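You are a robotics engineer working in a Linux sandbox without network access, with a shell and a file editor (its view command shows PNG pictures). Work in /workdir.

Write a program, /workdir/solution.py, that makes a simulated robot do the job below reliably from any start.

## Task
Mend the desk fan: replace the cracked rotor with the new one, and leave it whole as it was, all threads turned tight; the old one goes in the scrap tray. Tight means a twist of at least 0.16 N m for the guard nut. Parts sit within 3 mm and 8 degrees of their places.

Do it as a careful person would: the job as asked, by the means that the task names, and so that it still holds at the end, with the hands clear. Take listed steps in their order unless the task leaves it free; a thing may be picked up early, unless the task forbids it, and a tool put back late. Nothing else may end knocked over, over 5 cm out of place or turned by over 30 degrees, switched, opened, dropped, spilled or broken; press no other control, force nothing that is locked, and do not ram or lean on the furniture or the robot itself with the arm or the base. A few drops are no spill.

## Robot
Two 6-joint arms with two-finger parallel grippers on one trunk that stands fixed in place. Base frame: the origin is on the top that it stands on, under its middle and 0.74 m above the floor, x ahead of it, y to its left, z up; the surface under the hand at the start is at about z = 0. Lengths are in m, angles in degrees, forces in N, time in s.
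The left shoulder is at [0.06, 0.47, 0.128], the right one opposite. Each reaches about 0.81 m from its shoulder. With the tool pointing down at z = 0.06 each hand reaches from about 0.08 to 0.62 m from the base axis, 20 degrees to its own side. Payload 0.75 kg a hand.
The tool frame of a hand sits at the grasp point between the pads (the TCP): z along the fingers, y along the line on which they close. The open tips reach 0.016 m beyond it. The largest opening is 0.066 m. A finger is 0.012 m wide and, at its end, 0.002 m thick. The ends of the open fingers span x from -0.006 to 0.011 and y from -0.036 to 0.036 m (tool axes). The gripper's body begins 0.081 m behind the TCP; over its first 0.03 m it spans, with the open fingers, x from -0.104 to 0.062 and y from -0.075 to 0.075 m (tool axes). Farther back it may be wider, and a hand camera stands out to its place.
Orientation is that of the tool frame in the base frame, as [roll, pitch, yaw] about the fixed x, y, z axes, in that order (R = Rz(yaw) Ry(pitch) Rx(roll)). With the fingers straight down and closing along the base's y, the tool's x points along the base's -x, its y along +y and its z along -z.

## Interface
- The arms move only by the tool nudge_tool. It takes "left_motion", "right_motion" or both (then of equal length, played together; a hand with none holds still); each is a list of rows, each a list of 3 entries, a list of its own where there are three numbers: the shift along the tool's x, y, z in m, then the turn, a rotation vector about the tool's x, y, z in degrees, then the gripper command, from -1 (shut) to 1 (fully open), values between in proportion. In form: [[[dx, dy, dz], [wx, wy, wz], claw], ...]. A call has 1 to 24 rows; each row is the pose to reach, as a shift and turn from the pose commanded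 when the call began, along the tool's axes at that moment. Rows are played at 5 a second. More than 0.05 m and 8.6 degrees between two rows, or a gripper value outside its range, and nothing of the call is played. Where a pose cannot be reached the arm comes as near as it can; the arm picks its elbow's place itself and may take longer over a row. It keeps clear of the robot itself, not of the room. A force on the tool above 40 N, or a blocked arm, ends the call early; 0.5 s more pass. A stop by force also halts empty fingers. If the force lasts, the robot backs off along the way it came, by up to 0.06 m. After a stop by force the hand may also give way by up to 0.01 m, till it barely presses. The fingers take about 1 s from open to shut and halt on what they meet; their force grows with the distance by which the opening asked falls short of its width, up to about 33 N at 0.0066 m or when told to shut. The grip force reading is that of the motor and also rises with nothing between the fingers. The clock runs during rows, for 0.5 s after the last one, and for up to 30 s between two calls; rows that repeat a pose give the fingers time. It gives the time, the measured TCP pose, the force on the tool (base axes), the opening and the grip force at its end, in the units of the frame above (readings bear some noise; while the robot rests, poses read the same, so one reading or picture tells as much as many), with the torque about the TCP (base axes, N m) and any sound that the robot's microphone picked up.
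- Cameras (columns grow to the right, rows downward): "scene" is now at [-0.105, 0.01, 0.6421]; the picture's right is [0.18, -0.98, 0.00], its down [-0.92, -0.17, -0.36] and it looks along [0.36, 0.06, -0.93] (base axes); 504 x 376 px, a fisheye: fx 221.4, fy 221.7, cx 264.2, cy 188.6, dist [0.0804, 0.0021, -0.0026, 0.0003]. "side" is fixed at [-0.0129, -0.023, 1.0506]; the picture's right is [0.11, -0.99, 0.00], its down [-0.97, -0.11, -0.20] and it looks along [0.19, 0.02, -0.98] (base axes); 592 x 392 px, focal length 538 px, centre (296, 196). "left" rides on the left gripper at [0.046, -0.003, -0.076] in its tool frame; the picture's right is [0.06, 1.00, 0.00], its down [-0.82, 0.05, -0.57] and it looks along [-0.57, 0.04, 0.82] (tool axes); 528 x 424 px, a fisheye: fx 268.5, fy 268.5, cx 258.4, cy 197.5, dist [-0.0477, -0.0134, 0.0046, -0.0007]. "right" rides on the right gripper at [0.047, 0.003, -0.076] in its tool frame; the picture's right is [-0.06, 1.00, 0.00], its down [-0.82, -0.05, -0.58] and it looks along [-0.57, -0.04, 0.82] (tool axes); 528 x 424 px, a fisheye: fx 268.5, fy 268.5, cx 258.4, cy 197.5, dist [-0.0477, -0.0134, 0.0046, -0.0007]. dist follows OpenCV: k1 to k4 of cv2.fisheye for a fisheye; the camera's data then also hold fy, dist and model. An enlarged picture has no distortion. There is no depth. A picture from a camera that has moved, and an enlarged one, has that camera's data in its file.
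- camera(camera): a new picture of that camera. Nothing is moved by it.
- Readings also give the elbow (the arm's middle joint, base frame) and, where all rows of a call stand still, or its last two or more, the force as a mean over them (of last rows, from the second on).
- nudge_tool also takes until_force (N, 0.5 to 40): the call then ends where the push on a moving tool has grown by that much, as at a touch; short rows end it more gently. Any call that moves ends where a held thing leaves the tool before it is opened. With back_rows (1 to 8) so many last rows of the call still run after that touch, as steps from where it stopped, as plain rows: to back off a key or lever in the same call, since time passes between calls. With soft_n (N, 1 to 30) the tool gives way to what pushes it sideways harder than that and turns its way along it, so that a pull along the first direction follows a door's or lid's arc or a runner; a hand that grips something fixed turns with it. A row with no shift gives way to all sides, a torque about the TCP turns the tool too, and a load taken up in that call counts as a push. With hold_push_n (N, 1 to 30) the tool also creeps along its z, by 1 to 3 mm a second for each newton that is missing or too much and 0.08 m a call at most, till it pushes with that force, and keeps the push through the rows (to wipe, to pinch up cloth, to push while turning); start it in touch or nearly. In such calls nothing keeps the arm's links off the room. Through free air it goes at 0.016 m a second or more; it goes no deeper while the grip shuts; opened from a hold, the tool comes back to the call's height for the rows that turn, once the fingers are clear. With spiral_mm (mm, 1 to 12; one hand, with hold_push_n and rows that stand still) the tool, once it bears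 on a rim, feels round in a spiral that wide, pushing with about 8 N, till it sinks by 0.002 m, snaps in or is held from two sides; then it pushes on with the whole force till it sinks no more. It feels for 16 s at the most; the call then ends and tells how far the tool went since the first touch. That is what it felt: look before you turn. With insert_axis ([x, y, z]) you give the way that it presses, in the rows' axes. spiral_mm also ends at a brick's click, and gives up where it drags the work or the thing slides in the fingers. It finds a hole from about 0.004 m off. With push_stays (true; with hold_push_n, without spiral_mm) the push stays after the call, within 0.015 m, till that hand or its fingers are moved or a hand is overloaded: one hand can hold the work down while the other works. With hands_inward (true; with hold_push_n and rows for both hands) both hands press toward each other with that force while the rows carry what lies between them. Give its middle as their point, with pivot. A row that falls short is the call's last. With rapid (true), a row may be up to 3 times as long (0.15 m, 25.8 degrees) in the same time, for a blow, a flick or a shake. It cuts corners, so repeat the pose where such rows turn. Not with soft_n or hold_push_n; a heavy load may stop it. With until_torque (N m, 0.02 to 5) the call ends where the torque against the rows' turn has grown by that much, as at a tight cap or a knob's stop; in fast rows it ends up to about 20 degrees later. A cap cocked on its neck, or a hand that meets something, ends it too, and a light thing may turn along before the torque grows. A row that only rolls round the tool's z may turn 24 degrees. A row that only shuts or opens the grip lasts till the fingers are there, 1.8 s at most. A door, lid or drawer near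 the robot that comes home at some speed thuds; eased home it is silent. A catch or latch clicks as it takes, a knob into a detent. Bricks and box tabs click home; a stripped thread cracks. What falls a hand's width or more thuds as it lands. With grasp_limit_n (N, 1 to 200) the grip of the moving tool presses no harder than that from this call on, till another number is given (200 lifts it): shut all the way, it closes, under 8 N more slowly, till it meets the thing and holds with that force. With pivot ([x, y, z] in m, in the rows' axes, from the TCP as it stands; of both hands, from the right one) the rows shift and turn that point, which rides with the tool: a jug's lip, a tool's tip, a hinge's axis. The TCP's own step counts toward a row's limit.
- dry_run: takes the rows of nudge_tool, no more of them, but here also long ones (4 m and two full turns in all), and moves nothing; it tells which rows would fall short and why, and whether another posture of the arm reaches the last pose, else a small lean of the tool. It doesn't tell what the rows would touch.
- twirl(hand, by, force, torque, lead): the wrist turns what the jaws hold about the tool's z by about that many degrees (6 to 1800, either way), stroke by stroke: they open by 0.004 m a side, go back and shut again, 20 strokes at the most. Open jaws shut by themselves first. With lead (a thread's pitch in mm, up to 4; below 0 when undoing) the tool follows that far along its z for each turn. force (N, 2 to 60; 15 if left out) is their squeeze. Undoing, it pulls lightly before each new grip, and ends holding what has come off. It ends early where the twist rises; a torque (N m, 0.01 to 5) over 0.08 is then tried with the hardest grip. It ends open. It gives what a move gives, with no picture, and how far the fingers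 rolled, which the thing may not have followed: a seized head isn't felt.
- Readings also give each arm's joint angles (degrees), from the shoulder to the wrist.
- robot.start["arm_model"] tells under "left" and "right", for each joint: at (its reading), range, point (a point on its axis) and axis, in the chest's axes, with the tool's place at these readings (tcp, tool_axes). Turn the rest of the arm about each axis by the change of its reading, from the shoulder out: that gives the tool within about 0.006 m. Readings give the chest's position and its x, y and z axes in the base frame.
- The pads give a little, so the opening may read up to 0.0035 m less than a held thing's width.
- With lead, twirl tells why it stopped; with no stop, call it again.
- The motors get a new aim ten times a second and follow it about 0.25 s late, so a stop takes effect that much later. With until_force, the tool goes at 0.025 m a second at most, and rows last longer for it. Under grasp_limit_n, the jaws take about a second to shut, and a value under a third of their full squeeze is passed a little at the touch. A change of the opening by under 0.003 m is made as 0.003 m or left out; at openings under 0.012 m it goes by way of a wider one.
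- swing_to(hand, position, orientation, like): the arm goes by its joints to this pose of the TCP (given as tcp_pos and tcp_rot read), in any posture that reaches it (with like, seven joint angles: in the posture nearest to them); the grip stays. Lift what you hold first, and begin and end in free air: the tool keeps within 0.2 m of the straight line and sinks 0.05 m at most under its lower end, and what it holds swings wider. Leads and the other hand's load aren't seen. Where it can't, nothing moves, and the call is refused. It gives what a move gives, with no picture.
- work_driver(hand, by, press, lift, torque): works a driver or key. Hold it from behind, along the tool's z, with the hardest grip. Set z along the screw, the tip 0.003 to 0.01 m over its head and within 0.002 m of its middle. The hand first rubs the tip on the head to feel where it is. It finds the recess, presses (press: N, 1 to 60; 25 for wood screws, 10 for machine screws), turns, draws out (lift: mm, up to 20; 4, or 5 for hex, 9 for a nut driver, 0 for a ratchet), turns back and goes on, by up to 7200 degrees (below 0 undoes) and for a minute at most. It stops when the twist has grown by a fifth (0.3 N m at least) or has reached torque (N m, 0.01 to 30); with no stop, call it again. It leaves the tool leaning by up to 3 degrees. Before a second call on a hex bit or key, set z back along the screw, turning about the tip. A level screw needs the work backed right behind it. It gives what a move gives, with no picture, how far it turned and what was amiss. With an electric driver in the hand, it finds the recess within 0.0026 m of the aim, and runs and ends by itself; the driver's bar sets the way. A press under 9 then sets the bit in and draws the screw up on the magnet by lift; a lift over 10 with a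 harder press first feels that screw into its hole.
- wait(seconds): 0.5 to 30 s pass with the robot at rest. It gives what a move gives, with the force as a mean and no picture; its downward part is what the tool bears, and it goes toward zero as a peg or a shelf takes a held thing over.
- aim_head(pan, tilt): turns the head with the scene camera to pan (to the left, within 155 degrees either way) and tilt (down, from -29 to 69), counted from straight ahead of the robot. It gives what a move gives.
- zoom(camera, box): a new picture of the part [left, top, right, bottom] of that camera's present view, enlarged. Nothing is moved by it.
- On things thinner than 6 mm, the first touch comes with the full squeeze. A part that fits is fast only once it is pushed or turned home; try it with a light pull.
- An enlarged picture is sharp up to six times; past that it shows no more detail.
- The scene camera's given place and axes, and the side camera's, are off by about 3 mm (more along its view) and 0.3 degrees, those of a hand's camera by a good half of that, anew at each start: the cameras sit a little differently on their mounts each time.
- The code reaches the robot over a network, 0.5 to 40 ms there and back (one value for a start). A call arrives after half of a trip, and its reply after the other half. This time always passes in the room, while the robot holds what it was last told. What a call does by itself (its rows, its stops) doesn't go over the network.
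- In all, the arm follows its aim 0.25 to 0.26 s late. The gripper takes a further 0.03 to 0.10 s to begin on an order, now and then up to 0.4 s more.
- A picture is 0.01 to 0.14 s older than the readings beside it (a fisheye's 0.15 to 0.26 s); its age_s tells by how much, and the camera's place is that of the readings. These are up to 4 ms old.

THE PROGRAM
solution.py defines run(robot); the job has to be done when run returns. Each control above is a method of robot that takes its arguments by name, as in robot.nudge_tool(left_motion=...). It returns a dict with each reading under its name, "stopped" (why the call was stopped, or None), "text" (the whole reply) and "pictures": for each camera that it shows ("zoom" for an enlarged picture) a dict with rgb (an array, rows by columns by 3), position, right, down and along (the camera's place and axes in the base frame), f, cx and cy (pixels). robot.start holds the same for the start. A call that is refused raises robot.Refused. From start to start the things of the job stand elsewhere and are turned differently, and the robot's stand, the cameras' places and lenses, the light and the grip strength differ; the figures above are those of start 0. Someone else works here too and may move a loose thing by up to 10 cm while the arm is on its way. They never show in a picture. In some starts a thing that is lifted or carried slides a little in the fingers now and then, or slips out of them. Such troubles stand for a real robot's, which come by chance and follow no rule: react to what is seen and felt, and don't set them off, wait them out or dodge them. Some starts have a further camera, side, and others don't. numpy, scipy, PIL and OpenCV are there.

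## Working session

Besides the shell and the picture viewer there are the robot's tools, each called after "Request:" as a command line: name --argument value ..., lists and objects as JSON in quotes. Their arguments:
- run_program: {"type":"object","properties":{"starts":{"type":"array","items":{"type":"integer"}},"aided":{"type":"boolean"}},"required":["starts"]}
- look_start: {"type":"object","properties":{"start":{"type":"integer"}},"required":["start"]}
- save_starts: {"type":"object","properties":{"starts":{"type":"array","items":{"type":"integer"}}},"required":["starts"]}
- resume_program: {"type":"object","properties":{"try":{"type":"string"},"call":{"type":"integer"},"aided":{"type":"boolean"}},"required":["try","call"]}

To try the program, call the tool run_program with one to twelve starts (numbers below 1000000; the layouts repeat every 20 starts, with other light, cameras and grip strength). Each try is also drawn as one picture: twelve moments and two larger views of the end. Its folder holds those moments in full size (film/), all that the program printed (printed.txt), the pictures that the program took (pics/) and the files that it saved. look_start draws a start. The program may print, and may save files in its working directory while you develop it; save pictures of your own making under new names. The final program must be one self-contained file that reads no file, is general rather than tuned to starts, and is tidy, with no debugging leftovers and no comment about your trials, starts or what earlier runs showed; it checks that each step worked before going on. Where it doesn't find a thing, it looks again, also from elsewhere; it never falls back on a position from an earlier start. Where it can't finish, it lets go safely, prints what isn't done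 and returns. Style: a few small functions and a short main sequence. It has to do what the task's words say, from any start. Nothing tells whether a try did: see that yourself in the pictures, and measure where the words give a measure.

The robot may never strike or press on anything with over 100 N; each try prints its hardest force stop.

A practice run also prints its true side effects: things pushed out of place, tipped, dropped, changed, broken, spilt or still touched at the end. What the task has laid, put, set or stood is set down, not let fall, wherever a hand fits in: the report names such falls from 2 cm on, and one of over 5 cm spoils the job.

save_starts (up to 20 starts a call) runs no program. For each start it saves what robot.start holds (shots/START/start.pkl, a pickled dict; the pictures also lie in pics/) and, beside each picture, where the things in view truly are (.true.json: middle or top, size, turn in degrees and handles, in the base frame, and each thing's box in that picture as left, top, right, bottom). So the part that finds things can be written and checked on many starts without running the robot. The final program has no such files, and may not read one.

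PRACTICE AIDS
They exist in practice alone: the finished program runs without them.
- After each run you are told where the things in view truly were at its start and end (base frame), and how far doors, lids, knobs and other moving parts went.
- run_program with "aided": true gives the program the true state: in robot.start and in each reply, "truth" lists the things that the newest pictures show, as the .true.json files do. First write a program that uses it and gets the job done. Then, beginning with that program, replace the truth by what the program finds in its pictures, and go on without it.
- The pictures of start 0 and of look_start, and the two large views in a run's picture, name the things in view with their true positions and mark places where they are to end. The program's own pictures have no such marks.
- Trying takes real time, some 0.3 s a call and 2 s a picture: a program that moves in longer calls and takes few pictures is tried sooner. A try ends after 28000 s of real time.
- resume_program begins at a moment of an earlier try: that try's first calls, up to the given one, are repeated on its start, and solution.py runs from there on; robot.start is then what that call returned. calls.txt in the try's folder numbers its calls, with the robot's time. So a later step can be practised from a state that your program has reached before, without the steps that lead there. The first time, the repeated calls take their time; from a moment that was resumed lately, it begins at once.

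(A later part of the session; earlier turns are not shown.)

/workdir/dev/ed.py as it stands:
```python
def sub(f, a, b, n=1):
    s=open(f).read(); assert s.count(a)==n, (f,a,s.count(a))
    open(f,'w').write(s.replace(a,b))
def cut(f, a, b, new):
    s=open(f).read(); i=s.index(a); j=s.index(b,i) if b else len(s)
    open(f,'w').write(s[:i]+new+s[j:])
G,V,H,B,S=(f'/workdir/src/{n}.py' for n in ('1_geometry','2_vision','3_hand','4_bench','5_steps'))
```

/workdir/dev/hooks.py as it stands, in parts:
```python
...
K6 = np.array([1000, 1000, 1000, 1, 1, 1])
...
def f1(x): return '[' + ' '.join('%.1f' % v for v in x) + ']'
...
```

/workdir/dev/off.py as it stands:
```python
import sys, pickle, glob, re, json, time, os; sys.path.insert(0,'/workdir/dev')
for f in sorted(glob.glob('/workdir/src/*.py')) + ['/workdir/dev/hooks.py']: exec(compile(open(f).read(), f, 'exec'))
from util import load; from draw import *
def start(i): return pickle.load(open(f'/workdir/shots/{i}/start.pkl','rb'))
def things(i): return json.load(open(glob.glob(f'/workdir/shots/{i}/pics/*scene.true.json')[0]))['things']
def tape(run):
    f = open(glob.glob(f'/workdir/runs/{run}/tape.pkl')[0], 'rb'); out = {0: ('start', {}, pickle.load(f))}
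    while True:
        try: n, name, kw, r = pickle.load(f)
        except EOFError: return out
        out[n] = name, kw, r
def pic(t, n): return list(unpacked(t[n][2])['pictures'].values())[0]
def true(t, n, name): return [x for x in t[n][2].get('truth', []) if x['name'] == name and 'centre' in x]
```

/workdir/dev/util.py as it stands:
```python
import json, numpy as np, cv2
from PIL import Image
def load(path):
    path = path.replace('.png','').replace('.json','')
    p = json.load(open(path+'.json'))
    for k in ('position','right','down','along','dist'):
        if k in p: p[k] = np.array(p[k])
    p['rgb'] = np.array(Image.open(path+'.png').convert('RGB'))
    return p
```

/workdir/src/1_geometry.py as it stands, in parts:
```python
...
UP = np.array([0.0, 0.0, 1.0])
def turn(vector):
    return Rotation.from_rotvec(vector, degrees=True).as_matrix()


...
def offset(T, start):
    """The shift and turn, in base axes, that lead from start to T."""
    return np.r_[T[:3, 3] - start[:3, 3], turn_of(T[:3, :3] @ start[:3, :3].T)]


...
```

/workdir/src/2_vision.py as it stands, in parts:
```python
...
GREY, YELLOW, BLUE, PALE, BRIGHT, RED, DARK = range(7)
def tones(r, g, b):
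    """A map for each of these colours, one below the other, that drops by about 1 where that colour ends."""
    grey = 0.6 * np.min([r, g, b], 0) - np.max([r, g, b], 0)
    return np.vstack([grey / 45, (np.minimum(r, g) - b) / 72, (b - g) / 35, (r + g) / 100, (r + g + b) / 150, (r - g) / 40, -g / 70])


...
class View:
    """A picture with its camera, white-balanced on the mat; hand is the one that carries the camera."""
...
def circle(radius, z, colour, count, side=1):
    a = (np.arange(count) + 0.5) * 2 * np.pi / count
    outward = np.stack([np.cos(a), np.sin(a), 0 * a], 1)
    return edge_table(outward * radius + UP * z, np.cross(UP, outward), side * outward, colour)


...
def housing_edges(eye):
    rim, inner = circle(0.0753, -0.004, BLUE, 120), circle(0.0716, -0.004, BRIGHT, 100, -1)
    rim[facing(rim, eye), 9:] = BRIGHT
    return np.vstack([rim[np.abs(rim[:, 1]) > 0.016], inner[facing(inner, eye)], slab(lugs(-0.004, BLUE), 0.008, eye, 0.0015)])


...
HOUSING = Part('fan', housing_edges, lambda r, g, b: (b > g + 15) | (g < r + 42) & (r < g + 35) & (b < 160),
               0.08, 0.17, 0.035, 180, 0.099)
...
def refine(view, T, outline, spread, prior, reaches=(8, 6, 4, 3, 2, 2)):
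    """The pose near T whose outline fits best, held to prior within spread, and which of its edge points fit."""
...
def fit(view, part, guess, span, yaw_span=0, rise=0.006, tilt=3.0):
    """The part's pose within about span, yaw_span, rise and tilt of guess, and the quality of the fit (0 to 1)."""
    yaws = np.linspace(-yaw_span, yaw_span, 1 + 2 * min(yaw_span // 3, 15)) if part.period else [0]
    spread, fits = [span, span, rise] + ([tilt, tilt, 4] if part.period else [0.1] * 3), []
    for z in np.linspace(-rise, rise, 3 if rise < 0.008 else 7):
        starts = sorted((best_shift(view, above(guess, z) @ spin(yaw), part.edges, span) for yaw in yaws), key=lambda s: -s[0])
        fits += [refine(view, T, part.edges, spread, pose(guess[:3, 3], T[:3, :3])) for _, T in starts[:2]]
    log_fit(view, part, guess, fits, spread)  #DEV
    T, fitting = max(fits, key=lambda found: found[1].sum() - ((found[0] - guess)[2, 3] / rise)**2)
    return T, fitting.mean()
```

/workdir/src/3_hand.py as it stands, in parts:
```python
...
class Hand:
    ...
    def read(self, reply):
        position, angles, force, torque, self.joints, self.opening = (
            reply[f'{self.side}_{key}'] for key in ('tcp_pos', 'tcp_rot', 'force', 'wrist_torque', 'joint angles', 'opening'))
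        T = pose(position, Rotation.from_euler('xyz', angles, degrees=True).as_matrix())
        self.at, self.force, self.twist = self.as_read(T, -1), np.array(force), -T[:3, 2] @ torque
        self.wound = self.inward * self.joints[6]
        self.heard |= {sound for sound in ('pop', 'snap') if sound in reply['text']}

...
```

```bash
cd /workdir && cat > dev/e_rim.py <<'E'
exec(open('/workdir/dev/off.py').read())
log_fit = lambda *a: None
KS = [float(k) for k in sys.argv[1:]]
def views():
    for f in sorted(glob.glob('/workdir/sets/fan_*.pkl')):
        for run, n, d, table, guess, a, T, q, truth in pickle.load(open(f, 'rb')):
            v = View.__new__(View); vars(v).update(d); v.rgb = v.rgb.astype(np.float32); v.tones = tones(*cv2.split(v.rgb))
            yield run, n, v, table, guess, a, T, q, truth
if __name__ == '__main__':
    Q = []
    for run, n, v, table, guess, a, T, q, truth in views():
        r, g, b = cv2.split(v.rgb); base = v.tones; out = []; qs = [q]
        for k in KS:
            v.tones = np.vstack([base, (b - g) / 35 + k * (r + g + b) / 150]).astype(np.float32)
            t = table.copy(); t[(np.abs(norm(t[:, :2], axis=1) - .0753) < 1e-5) & (t[:, 9] == BLUE), 9] = 7
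            T2, q2 = fit(v, HOUSING._replace(edges=lambda eye: t), guess, *a); qs.append(q2)
            out.append((q2, offset(T2, T) * K6))
        Q.append(qs)
        if any(norm(o[1][:2]) > .6 or abs(o[0] - q) > .06 for o in out):
            print(run, n, 'H' if v.hand else 'S', 'q %.2f' % q, *['| %.2f %s' % (o[0], f1(o[1][:5])) for o in out], flush=True)
    print(np.mean(Q, 0), np.min(Q, 0))
E
timeout 570 python3 dev/e_rim.py 0.5 0.9
```

```text
052_start19 269 H q 0.80 | 0.89 [-0.1 -0.0 0.0 -0.0 -0.1] | 0.89 [-0.1 0.0 0.0 -0.1 -0.1]
052_start19 277 H q 0.86 | 0.81 [0.0 -0.2 -0.0 0.1 -0.0] | 0.80 [0.0 -0.2 -0.0 0.1 -0.0]
052_start19 368 H q 0.98 | 0.98 [0.0 0.0 0.0 0.0 -0.0] | 0.90 [0.0 0.1 0.0 -0.0 -0.0]
052_start19 416 H q 0.68 | 0.61 [0.1 0.1 -0.1 -0.0 -0.0] | 0.56 [0.1 0.1 -0.1 -0.0 -0.0]
052_start3 269 H q 0.89 | 0.97 [-0.1 -0.0 0.0 -0.1 -0.1] | 0.98 [-0.1 0.0 -0.0 -0.1 -0.1]
052_start3 272 H q 0.82 | 0.91 [-0.1 -0.0 0.0 -0.0 -0.1] | 0.91 [-0.1 0.0 -0.0 -0.0 -0.1]
052_start3 283 H q 0.85 | 0.80 [-0.0 -0.2 0.0 0.1 -0.0] | 0.78 [0.1 -0.3 0.0 0.1 0.0]
052_start3 361 H q 0.81 | 0.93 [0.1 0.1 -0.0 -0.0 -0.0] | 0.93 [0.2 0.1 -0.1 -0.0 -0.0]
052_start3 400 H q 0.93 | 0.99 [-0.1 0.2 0.0 -0.3 -0.1] | 0.99 [-0.0 0.2 -0.1 -0.2 -0.1]
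052_start3 423 H q 0.63 | 0.61 [0.0 0.0 0.0 -0.0 -0.0] | 0.53 [0.0 0.0 -0.1 -0.0 -0.0]
052_start7 277 S q 0.99 | 0.99 [0.2 -0.0 -0.2 -0.0 -0.1] | 0.89 [0.3 -0.0 -0.4 -0.0 -0.1]
052_start7 286 H q 0.82 | 0.88 [-0.1 0.2 0.2 -0.4 -0.1] | 0.90 [-0.1 0.3 0.3 -0.5 -0.1]
052_start7 294 H q 0.80 | 0.75 [0.0 0.0 -0.0 -0.1 0.0] | 0.68 [0.0 -0.0 -0.1 -0.1 0.0]
052_start7 296 H q 0.82 | 0.71 [-0.1 -0.1 0.0 0.1 -0.1] | 0.67 [-0.1 -0.1 -0.0 0.1 -0.1]
052_start7 349 S q 0.99 | 0.98 [0.2 -0.0 -0.2 0.0 -0.1] | 0.87 [0.2 -0.0 -0.3 -0.0 -0.1]
052_start7 359 H q 0.96 | 0.89 [-0.0 0.0 0.0 -0.1 -0.0] | 0.86 [-0.0 0.0 -0.0 -0.0 -0.1]
052_start7 378 H q 0.98 | 0.93 [-0.0 -0.0 -0.0 0.0 -0.0] | 0.91 [-0.0 -0.0 -0.0 0.0 -0.0]
052_start7 389 H q 1.00 | 0.89 [0.0 0.0 0.0 -0.0 -0.0] | 0.89 [0.0 0.0 0.0 -0.0 0.0]
052_start7 407 S q 0.99 | 1.00 [0.1 -0.0 -0.2 -0.0 -0.1] | 0.89 [0.3 -0.0 -0.4 -0.0 -0.1]
052_start7 414 H q 0.97 | 0.98 [-0.0 0.0 -0.1 0.0 -0.1] | 0.90 [0.0 0.0 -0.1 -0.0 -0.1]
052_start7 416 H q 0.95 | 0.95 [0.0 0.0 -0.0 -0.1 -0.1] | 0.86 [0.0 0.0 -0.1 -0.0 -0.1]
052_start7 438 H q 0.64 | 0.54 [0.1 -0.0 -0.1 -0.0 -0.0] | 0.49 [0.2 -0.0 -0.1 -0.0 0.0]
052_start8 267 H q 0.80 | 0.94 [-0.1 0.2 0.3 -0.2 0.3] | 0.94 [-0.1 0.3 0.4 -0.4 0.3]
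052_start8 271 H q 0.80 | 0.91 [-0.0 0.2 0.0 -0.2 -0.0] | 0.92 [0.0 0.3 0.1 -0.3 -0.0]
052_start8 282 H q 0.83 | 0.82 [0.1 -0.0 0.0 0.0 0.0] | 0.73 [-0.0 -0.2 0.0 0.1 -0.0]
052_start8 432 H q 0.63 | 0.47 [0.7 -0.1 1.2 -0.0 -0.1] | 0.48 [1.1 -0.2 1.9 -0.1 -0.1]
053_start21 282 H q 0.82 | 0.73 [-0.0 0.1 -0.1 -0.2 -0.2] | 0.73 [0.0 0.0 -0.1 -0.3 -0.3]
053_start21 285 H q 0.83 | 0.75 [-0.4 0.3 0.2 -0.7 -1.2] | 0.76 [-0.3 0.3 0.2 -0.8 -1.2]
053_start21 364 H q 0.98 | 0.97 [0.1 0.1 -0.0 -0.0 0.0] | 0.92 [0.1 0.1 -0.0 -0.0 0.0]
053_start21 422 H q 0.66 | 0.60 [0.1 -0.0 -0.0 -0.0 -0.0] | 0.55 [0.1 -0.1 -0.1 -0.0 -0.0]
053_start24 278 S q 0.99 | 0.99 [0.1 -0.0 -0.1 -0.0 -0.0] | 0.92 [0.1 -0.0 -0.2 -0.0 -0.0]
053_start24 289 H q 0.85 | 0.91 [-0.1 0.1 0.2 -0.2 -0.1] | 0.92 [-0.1 0.1 0.1 -0.2 -0.2]
053_start24 297 H q 0.81 | 0.75 [0.1 0.2 -0.1 -0.2 0.1] | 0.71 [0.1 0.1 -0.1 -0.1 0.1]
053_start24 300 H q 0.76 | 0.66 [0.0 -0.2 0.0 0.1 -0.0] | 0.62 [0.0 -0.3 0.1 0.1 -0.0]
053_start24 355 S q 0.99 | 0.99 [0.2 -0.0 -0.2 -0.0 -0.1] | 0.90 [0.2 -0.0 -0.3 -0.0 -0.1]
053_start24 384 H q 0.80 | 0.89 [0.3 0.2 0.1 -0.0 0.0] | 0.89 [0.4 0.3 0.1 -0.0 -0.0]
053_start24 398 H q 0.99 | 0.94 [0.1 0.0 0.0 -0.0 -0.0] | 0.92 [0.1 0.0 0.1 -0.1 -0.0]
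053_start24 416 S q 0.99 | 0.98 [0.2 -0.0 -0.3 -0.0 -0.1] | 0.91 [0.3 -0.0 -0.3 -0.0 -0.1]
053_start24 425 H q 0.98 | 0.97 [0.1 -0.0 -0.0 0.1 0.1] | 0.92 [0.1 -0.0 -0.1 0.1 0.1]
053_start24 445 H q 0.66 | 0.62 [0.1 0.0 -0.1 -0.0 0.0] | 0.58 [0.1 0.1 -0.1 -0.0 0.0]
053_start25 302 S q 0.99 | 0.99 [0.2 -0.0 -0.2 0.0 -0.1] | 0.89 [0.1 -0.0 -0.2 0.0 -0.1]
053_start25 311 H q 0.82 | 0.92 [-0.0 0.1 0.0 -0.1 0.0] | 0.89 [0.0 0.2 -0.0 -0.1 0.1]
053_start25 323 H q 0.84 | 0.74 [-0.0 -0.1 -0.0 0.1 -0.0] | 0.68 [-0.1 -0.2 -0.0 0.1 -0.1]
053_start25 374 S q 0.99 | 0.98 [0.2 -0.0 -0.2 0.0 -0.1] | 0.87 [0.1 0.0 -0.1 0.0 -0.0]
053_start25 419 H q 1.00 | 0.93 [0.0 0.0 0.1 -0.1 -0.0] | 0.89 [0.0 0.1 0.1 -0.1 -0.0]
053_start25 437 S q 0.99 | 0.98 [0.2 -0.0 -0.2 0.0 -0.1] | 0.88 [0.2 -0.0 -0.2 0.0 -0.1]
053_start25 446 H q 0.96 | 0.94 [-0.0 -0.0 -0.0 -0.0 -0.1] | 0.88 [0.0 0.0 -0.1 -0.1 -0.0]
053_start25 466 H q 0.65 | 0.44 [1.2 -0.2 1.9 -0.1 -0.2] | 0.44 [1.2 -0.2 1.9 -0.1 -0.2]
053_start29 280 H q 0.83 | 0.71 [0.0 -0.1 0.0 0.1 -0.0] | 0.66 [0.1 -0.2 0.0 0.1 0.0]
053_start29 402 H q 0.90 | 0.97 [-0.1 0.2 0.0 -0.1 -0.1] | 0.97 [-0.1 0.2 0.0 -0.1 -0.1]
053_start29 419 H q 0.74 | 0.71 [0.0 0.0 -0.0 -0.0 -0.0] | 0.67 [0.0 0.1 -0.1 -0.0 -0.0]
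053_start31 280 H q 0.84 | 0.95 [-0.1 -0.1 0.0 0.2 -0.2] | 0.95 [-0.1 -0.0 0.0 0.2 -0.3]
053_start31 282 H q 0.85 | 0.90 [-0.1 0.2 0.0 -0.1 -0.2] | 0.91 [-0.1 0.2 0.0 -0.2 -0.2]
053_start31 293 H q 0.83 | 0.80 [-0.0 -0.0 0.0 0.0 -0.0] | 0.77 [0.1 -0.1 0.0 0.1 0.0]
053_start31 375 H q 0.95 | 0.91 [0.0 0.0 0.0 -0.0 -0.0] | 0.89 [0.1 0.1 0.1 -0.1 -0.0]
053_start32 274 H q 0.61 | 0.62 [-0.1 0.0 -0.1 0.0 -0.1] | 0.72 [-0.2 0.0 -0.1 0.0 -0.2]
053_start32 276 H q 0.60 | 0.69 [-0.0 -0.2 -0.2 0.3 0.1] | 0.74 [-0.0 -0.2 -0.0 0.2 0.0]
053_start32 284 H q 0.80 | 0.74 [-0.0 -0.1 -0.0 -0.0 -0.1] | 0.67 [-0.0 -0.0 -0.0 -0.1 -0.1]
053_start32 287 H q 0.81 | 0.70 [0.0 -0.1 0.0 0.0 -0.0] | 0.71 [-0.3 0.0 0.4 -0.6 -0.8]
053_start32 377 H q 1.00 | 0.96 [0.0 0.0 0.0 -0.1 -0.0] | 0.93 [0.0 0.1 0.0 -0.1 -0.0]
053_start33 377 H q 0.99 | 0.92 [0.1 0.1 0.0 -0.1 0.0] | 0.91 [0.1 0.1 0.1 -0.1 0.1]
053_start33 403 H q 0.98 | 0.95 [0.0 -0.1 -0.1 0.0 -0.1] | 0.90 [0.0 -0.0 -0.1 -0.0 -0.1]
053_start33 421 H q 0.70 | 0.60 [0.1 0.0 -0.1 0.0 -0.1] | 0.57 [0.1 -0.0 -0.0 0.0 -0.1]
053_start34 312 H q 0.91 | 0.97 [-0.0 0.0 -0.1 -0.0 -0.1] | 0.96 [0.0 0.0 -0.1 -0.0 -0.1]
053_start34 322 H q 0.84 | 0.78 [-0.1 -0.3 0.0 0.2 -0.0] | 0.78 [-0.1 -0.3 -0.0 0.2 -0.1]
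053_start34 326 H q 0.84 | 0.76 [-0.0 -0.3 0.1 0.2 -0.0] | 0.68 [-0.0 -0.3 0.1 0.2 -0.0]
053_start34 387 H q 0.97 | 0.96 [0.1 0.1 0.0 -0.1 0.1] | 0.87 [0.2 0.2 0.0 -0.1 0.1]
053_start34 414 H q 0.99 | 0.98 [0.2 0.2 -0.0 -0.1 0.1] | 0.93 [0.2 0.2 -0.0 -0.1 0.1]
053_start34 417 H q 0.98 | 0.95 [0.2 0.1 -0.0 -0.0 0.1] | 0.90 [0.2 0.1 -0.0 -0.0 0.1]
053_start34 452 H q 0.97 | 0.92 [0.1 0.1 0.0 -0.0 0.0] | 0.88 [0.1 0.1 0.0 -0.0 0.0]
053_start35 306 H q 0.55 | 0.64 [-0.3 -0.3 -0.3 0.5 -0.3] | 0.74 [-0.5 -0.2 -0.2 0.3 -0.6]
053_start35 310 H q 0.60 | 0.67 [-0.0 -0.0 -0.1 0.1 -0.1] | 0.75 [-0.1 -0.0 -0.1 0.1 -0.1]
053_start35 381 H q 0.77 | 0.77 [-3.3 1.9 3.1 -3.7 -1.4] | 0.81 [-3.4 1.9 3.1 -3.7 -1.5]
053_start35 383 H q 0.70 | 0.74 [-3.1 1.2 2.2 -2.0 -0.9] | 0.70 [-3.1 1.3 2.1 -2.0 -1.0]
053_start35 399 H q 0.96 | 0.96 [-3.4 -0.5 0.8 -0.0 -0.0] | 0.96 [-3.3 -0.5 0.8 -0.0 -0.0]
053_start35 401 H q 0.79 | 0.56 [-2.7 -0.2 1.6 0.0 -0.0] | 0.55 [-2.7 -0.2 1.6 0.0 -0.0]
053_start35 413 H q 0.79 | 0.57 [-2.6 -0.1 1.8 0.0 -0.0] | 0.57 [-2.6 0.0 1.9 0.0 -0.0]
053_start35 427 H q 0.82 | 0.68 [-2.6 -0.2 1.8 0.0 -0.1] | 0.70 [-2.6 -0.1 1.9 0.0 -0.1]
053_start35 442 H q 0.81 | 0.69 [-2.7 -0.1 1.7 0.0 -0.0] | 0.74 [-2.7 0.0 1.7 0.0 -0.0]
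053_start35 516 H q 0.80 | 0.81 [0.0 0.1 0.1 -0.0 -0.0] | 0.88 [0.0 0.1 0.2 -0.1 -0.0]
053_start35 575 H q 0.59 | 0.58 [0.0 0.1 0.0 -0.0 -0.0] | 0.52 [0.1 0.1 -0.0 -0.0 -0.1]
053_start36 327 H q 0.83 | 0.77 [0.1 0.0 0.1 0.0 0.1] | 0.73 [0.1 -0.2 0.1 0.1 0.1]
053_start38 271 H q 0.83 | 0.96 [-0.1 0.2 0.2 -0.3 0.0] | 0.95 [-0.1 0.2 0.2 -0.3 0.0]
053_start38 283 H q 0.86 | 0.77 [-0.2 -0.2 0.0 0.1 -0.2] | 0.65 [-0.2 -0.0 0.3 -1.0 -0.1]
053_start38 428 H q 0.67 | 0.63 [0.1 -0.0 -0.0 -0.0 -0.0] | 0.55 [0.1 -0.0 -0.1 -0.0 -0.1]
053_start41 293 H q 0.84 | 0.77 [-0.0 0.0 0.0 -0.1 -0.2] | 0.77 [-0.1 -0.0 -0.0 -0.1 -0.2]
053_start41 297 H q 0.84 | 0.77 [-0.4 0.2 0.2 -0.7 -1.2] | 0.73 [-0.3 0.2 0.2 -0.8 -1.2]
053_start41 433 H q 0.70 | 0.50 [0.3 -0.2 0.4 -0.0 -0.0] | 0.45 [0.3 -0.2 0.6 -0.0 -0.1]
[0.9085 0.9014 0.8848] [0.5537 0.4371 0.4371]
```

```bash
cd /workdir && cat > dev/e_rim2.py <<'E'
exec(open('/workdir/dev/e_rim.py').read().split("if __name__")[0])
for run, n, v, table, guess, a, T, q, truth in views():
    if not v.hand or not (q < .72 or run == '053_start35' and n in (381, 383, 493) or run == '053_start41' and n == 297): continue
    r, g, b = cv2.split(v.rgb); base = v.tones; out = []
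    for k, dense in ((0, 1), (.3, 0), (.3, 1), (.4, 1)):
        v.tones = np.vstack([base, (b - g) / 35 + k * (r + g + b) / 150]).astype(np.float32)
        t = table.copy(); t[(np.abs(norm(t[:, :2], axis=1) - .0753) < 1e-5) & (t[:, 9] == BLUE), 9] = 7
        if dense:
            inner = t[np.abs(norm(t[:, :2], axis=1) - .0716) < 1e-5].copy(); R = turn(UP * 1.8)
            for c in (0, 3, 6): inner[:, c:c + 3] = inner[:, c:c + 3] @ R.T
            t = np.vstack([t, inner])
        T2, q2 = fit(v, HOUSING._replace(edges=lambda eye: t), guess, *a)
        out.append((q2, offset(T2, T) * K6))
    print(run[4:], n, 'op%.0f' % (v.opening * 1000), 'q %.2f' % q, *['| %.2f %s' % (o[0], f1(o[1][:4])) for o in out], flush=True)
E
timeout 570 python3 dev/e_rim2.py
```

```text
start19 416 op35 q 0.68 | 0.68 [0.0 0.0 -0.0 0.0] | 0.63 [0.1 0.0 -0.1 -0.0] | 0.65 [0.1 0.1 -0.1 -0.0] | 0.65 [0.1 0.1 -0.1 0.0]
start3 423 op34 q 0.63 | 0.65 [0.0 0.0 -0.0 -0.0] | 0.63 [0.0 0.0 -0.1 -0.0] | 0.65 [0.0 0.0 -0.1 -0.0] | 0.65 [0.0 0.0 -0.1 -0.0]
start7 438 op34 q 0.64 | 0.64 [0.1 -0.1 -0.1 0.0] | 0.55 [0.1 -0.0 -0.0 -0.0] | 0.57 [0.1 -0.1 -0.1 0.0] | 0.56 [0.1 -0.1 -0.1 0.0]
start8 432 op34 q 0.63 | 0.49 [1.2 -0.1 2.2 -0.1] | 0.46 [0.7 -0.1 1.2 0.0] | 0.49 [1.2 -0.1 2.2 -0.1] | 0.50 [1.2 -0.1 2.1 -0.1]
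start21 422 op34 q 0.66 | 0.66 [0.1 -0.1 -0.1 0.0] | 0.63 [0.1 -0.0 0.0 -0.0] | 0.64 [0.1 -0.1 -0.1 0.0] | 0.63 [0.1 -0.1 -0.1 0.0]
start24 445 op34 q 0.66 | 0.67 [0.1 -0.0 -0.2 -0.0] | 0.63 [0.0 0.0 -0.0 -0.0] | 0.66 [0.1 -0.0 -0.2 0.0] | 0.65 [0.1 0.0 -0.2 -0.0]
start25 466 op34 q 0.65 | 0.47 [1.1 -0.3 2.0 -0.1] | 0.45 [1.2 -0.3 1.9 -0.1] | 0.48 [1.2 -0.3 2.0 -0.1] | 0.46 [1.2 -0.3 2.0 -0.1]
start31 439 op34 q 0.65 | 0.66 [0.1 0.0 -0.1 -0.0] | 0.64 [0.1 0.0 -0.0 0.0] | 0.64 [0.1 0.0 -0.1 0.0] | 0.64 [0.1 0.0 -0.1 0.0]
start32 274 op66 q 0.61 | 0.69 [0.2 0.1 -0.1 0.0] | 0.62 [-0.1 0.0 -0.1 0.0] | 0.71 [0.2 0.1 -0.3 0.1] | 0.71 [0.2 0.1 -0.3 0.1]
start32 276 op66 q 0.60 | 0.67 [-0.0 0.1 -0.0 -0.1] | 0.61 [0.0 -0.1 -0.0 0.1] | 0.68 [-0.0 0.1 0.0 -0.1] | 0.70 [-0.0 0.1 -0.0 -0.1]
start32 421 op35 q 0.56 | 0.59 [0.0 0.0 -0.0 0.0] | 0.57 [0.0 0.0 0.0 -0.0] | 0.60 [0.0 0.1 -0.0 -0.0] | 0.59 [0.0 0.1 -0.0 -0.0]
start33 421 op35 q 0.70 | 0.70 [0.1 -0.0 -0.1 -0.0] | 0.64 [0.0 0.0 -0.0 0.0] | 0.66 [0.1 -0.0 -0.1 0.0] | 0.64 [0.1 -0.0 -0.1 0.0]
start34 499 op35 q 0.66 | 0.70 [0.0 -0.0 -0.1 0.0] | 0.66 [0.0 0.0 -0.1 -0.0] | 0.70 [0.0 0.0 -0.1 -0.0] | 0.69 [0.1 0.0 -0.1 -0.0]
start35 306 op66 q 0.55 | 0.65 [0.1 0.1 -0.0 -0.0] | 0.59 [-0.1 -0.1 -0.2 0.2] | 0.65 [0.1 0.1 -0.1 0.0] | 0.66 [0.0 0.1 -0.1 0.1]
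start35 310 op66 q 0.60 | 0.69 [0.0 0.1 0.0 -0.1] | 0.65 [-0.0 -0.0 -0.0 0.0] | 0.72 [0.0 0.1 0.0 -0.1] | 0.72 [0.0 0.1 0.0 -0.1]
start35 381 op66 q 0.77 | 0.81 [-3.4 1.9 3.0 -3.6] | 0.77 [-0.6 -0.0 0.1 -0.1] | 0.81 [-3.4 1.9 3.0 -3.6] | 0.82 [-3.4 1.9 3.0 -3.6]
start35 383 op66 q 0.70 | 0.77 [-3.3 1.5 2.2 -2.4] | 0.74 [-3.1 1.2 2.2 -2.0] | 0.82 [-3.3 1.6 2.2 -2.5] | 0.82 [-3.3 1.6 2.2 -2.5]
start35 493 op66 q 0.70 | 0.79 [-0.1 0.0 -0.1 -0.0] | 0.70 [0.0 0.0 0.0 -0.0] | 0.78 [-0.1 0.0 -0.1 -0.0] | 0.78 [-0.1 0.0 -0.1 -0.0]
start35 495 op66 q 0.64 | 0.74 [-0.0 0.0 0.0 -0.0] | 0.66 [-0.0 0.0 0.0 -0.0] | 0.76 [-0.0 0.0 0.0 -0.0] | 0.77 [-0.0 0.1 0.0 -0.1]
start35 575 op34 q 0.59 | 0.62 [0.1 -0.0 -0.0 0.0] | 0.60 [0.0 0.0 0.0 0.0] | 0.63 [0.1 0.0 -0.0 0.0] | 0.62 [0.1 0.0 -0.0 -0.0]
start36 473 op34 q 0.66 | 0.68 [0.0 0.0 -0.0 -0.0] | 0.68 [0.0 0.1 -0.0 -0.0] | 0.69 [0.0 0.1 -0.0 -0.0] | 0.69 [0.0 0.1 -0.1 -0.0]
start38 428 op34 q 0.67 | 0.69 [0.0 -0.0 -0.1 0.0] | 0.66 [0.1 -0.0 -0.0 -0.0] | 0.68 [0.1 -0.0 -0.1 -0.0] | 0.67 [0.1 -0.0 -0.1 -0.0]
start41 297 op53 q 0.84 | 0.78 [-0.4 0.2 0.2 -0.8] | 0.77 [-0.3 0.1 0.2 -0.5] | 0.80 [-0.4 0.2 0.2 -0.8] | 0.81 [-0.4 0.2 0.2 -0.8]
start41 433 op34 q 0.70 | 0.72 [0.1 -0.1 -0.0 0.0] | 0.67 [0.0 -0.0 0.0 -0.0] | 0.70 [0.1 -0.1 -0.1 -0.0] | 0.53 [0.7 -0.6 1.9 -0.2]
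```

```bash
cd /workdir && python3 - <<'E'
exec(open('dev/ed.py').read())
sub(V, "circle(0.0716, -0.004, BRIGHT, 100, -1)", "circle(0.0716, -0.004, BRIGHT, 200, -1)")
sub(V, """    spread, fits = [span, span, rise] + ([tilt, tilt, 4] if part.period else [0.1] * 3), []
""", """    spread = [span, span, rise] + ([tilt, tilt, 4] if part.period else [0.1] * 3)
    fits = [refine(view, guess, part.edges, spread, guess, (4, 3, 2, 2))]
""")
E
cat > dev/e_rim2.py <<'E'
exec(open('/workdir/dev/e_rim.py').read().split("if __name__")[0])
Q = []
for run, n, v, table, guess, a, T, q, truth in views():
    t = table
    inner = t[np.abs(norm(t[:, :2], axis=1) - .0716) < 1e-5].copy(); R = turn(UP * 1.8)
    for c in (0, 3, 6): inner[:, c:c + 3] = inner[:, c:c + 3] @ R.T
    t = np.vstack([t, inner])
    T2, q2 = fit(v, HOUSING._replace(edges=lambda eye: t), guess, *a); o = offset(T2, T) * K6; Q.append((q, q2))
    if norm(o[:2]) > .5 or abs(o[2]) > .8 or q2 < q - .06: print(run[4:], n, v.hand and 'op%.0f' % (v.opening * 1000), 'q %.2f %.2f' % (q, q2), f1(o), flush=True)
print(np.mean(Q, 0), np.min(Q, 0))
E
timeout 570 python3 dev/e_rim2.py
```

```text
start7 277 False q 0.99 0.99 [0.5 -0.0 -0.8 -0.0 -0.1 -0.0]
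start7 407 False q 0.99 0.99 [0.5 -0.1 -0.8 0.0 -0.1 -0.0]
start21 272 op66 q 0.94 0.93 [0.0 0.7 0.2 -0.7 -0.2 0.4]
start25 302 False q 0.99 0.99 [0.5 -0.1 -0.7 -0.0 -0.1 -0.0]
start25 309 op66 q 0.94 0.87 [0.1 0.3 -0.3 -0.2 -0.1 -0.1]
start25 374 False q 0.99 0.99 [0.5 -0.1 -0.7 -0.0 -0.1 0.0]
start25 437 False q 0.99 0.99 [0.5 -0.1 -0.6 -0.0 -0.1 0.0]
start33 263 False q 0.99 0.99 [0.6 -0.1 -0.8 -0.0 -0.1 0.0]
start35 381 op66 q 0.77 0.81 [-3.4 1.9 3.0 -3.6 -1.4 -2.5]
start35 383 op66 q 0.70 0.77 [-3.3 1.5 2.2 -2.4 -1.2 -2.2]
start35 413 op32 q 0.79 0.70 [-0.1 0.1 -0.1 0.0 -0.0 -0.1]
start35 427 op32 q 0.82 0.73 [-0.1 0.1 -0.1 0.0 -0.0 -0.0]
start35 442 op32 q 0.81 0.71 [-0.1 0.1 -0.1 0.0 -0.0 -0.1]
[0.9085 0.9083] [0.5537 0.5933]
```

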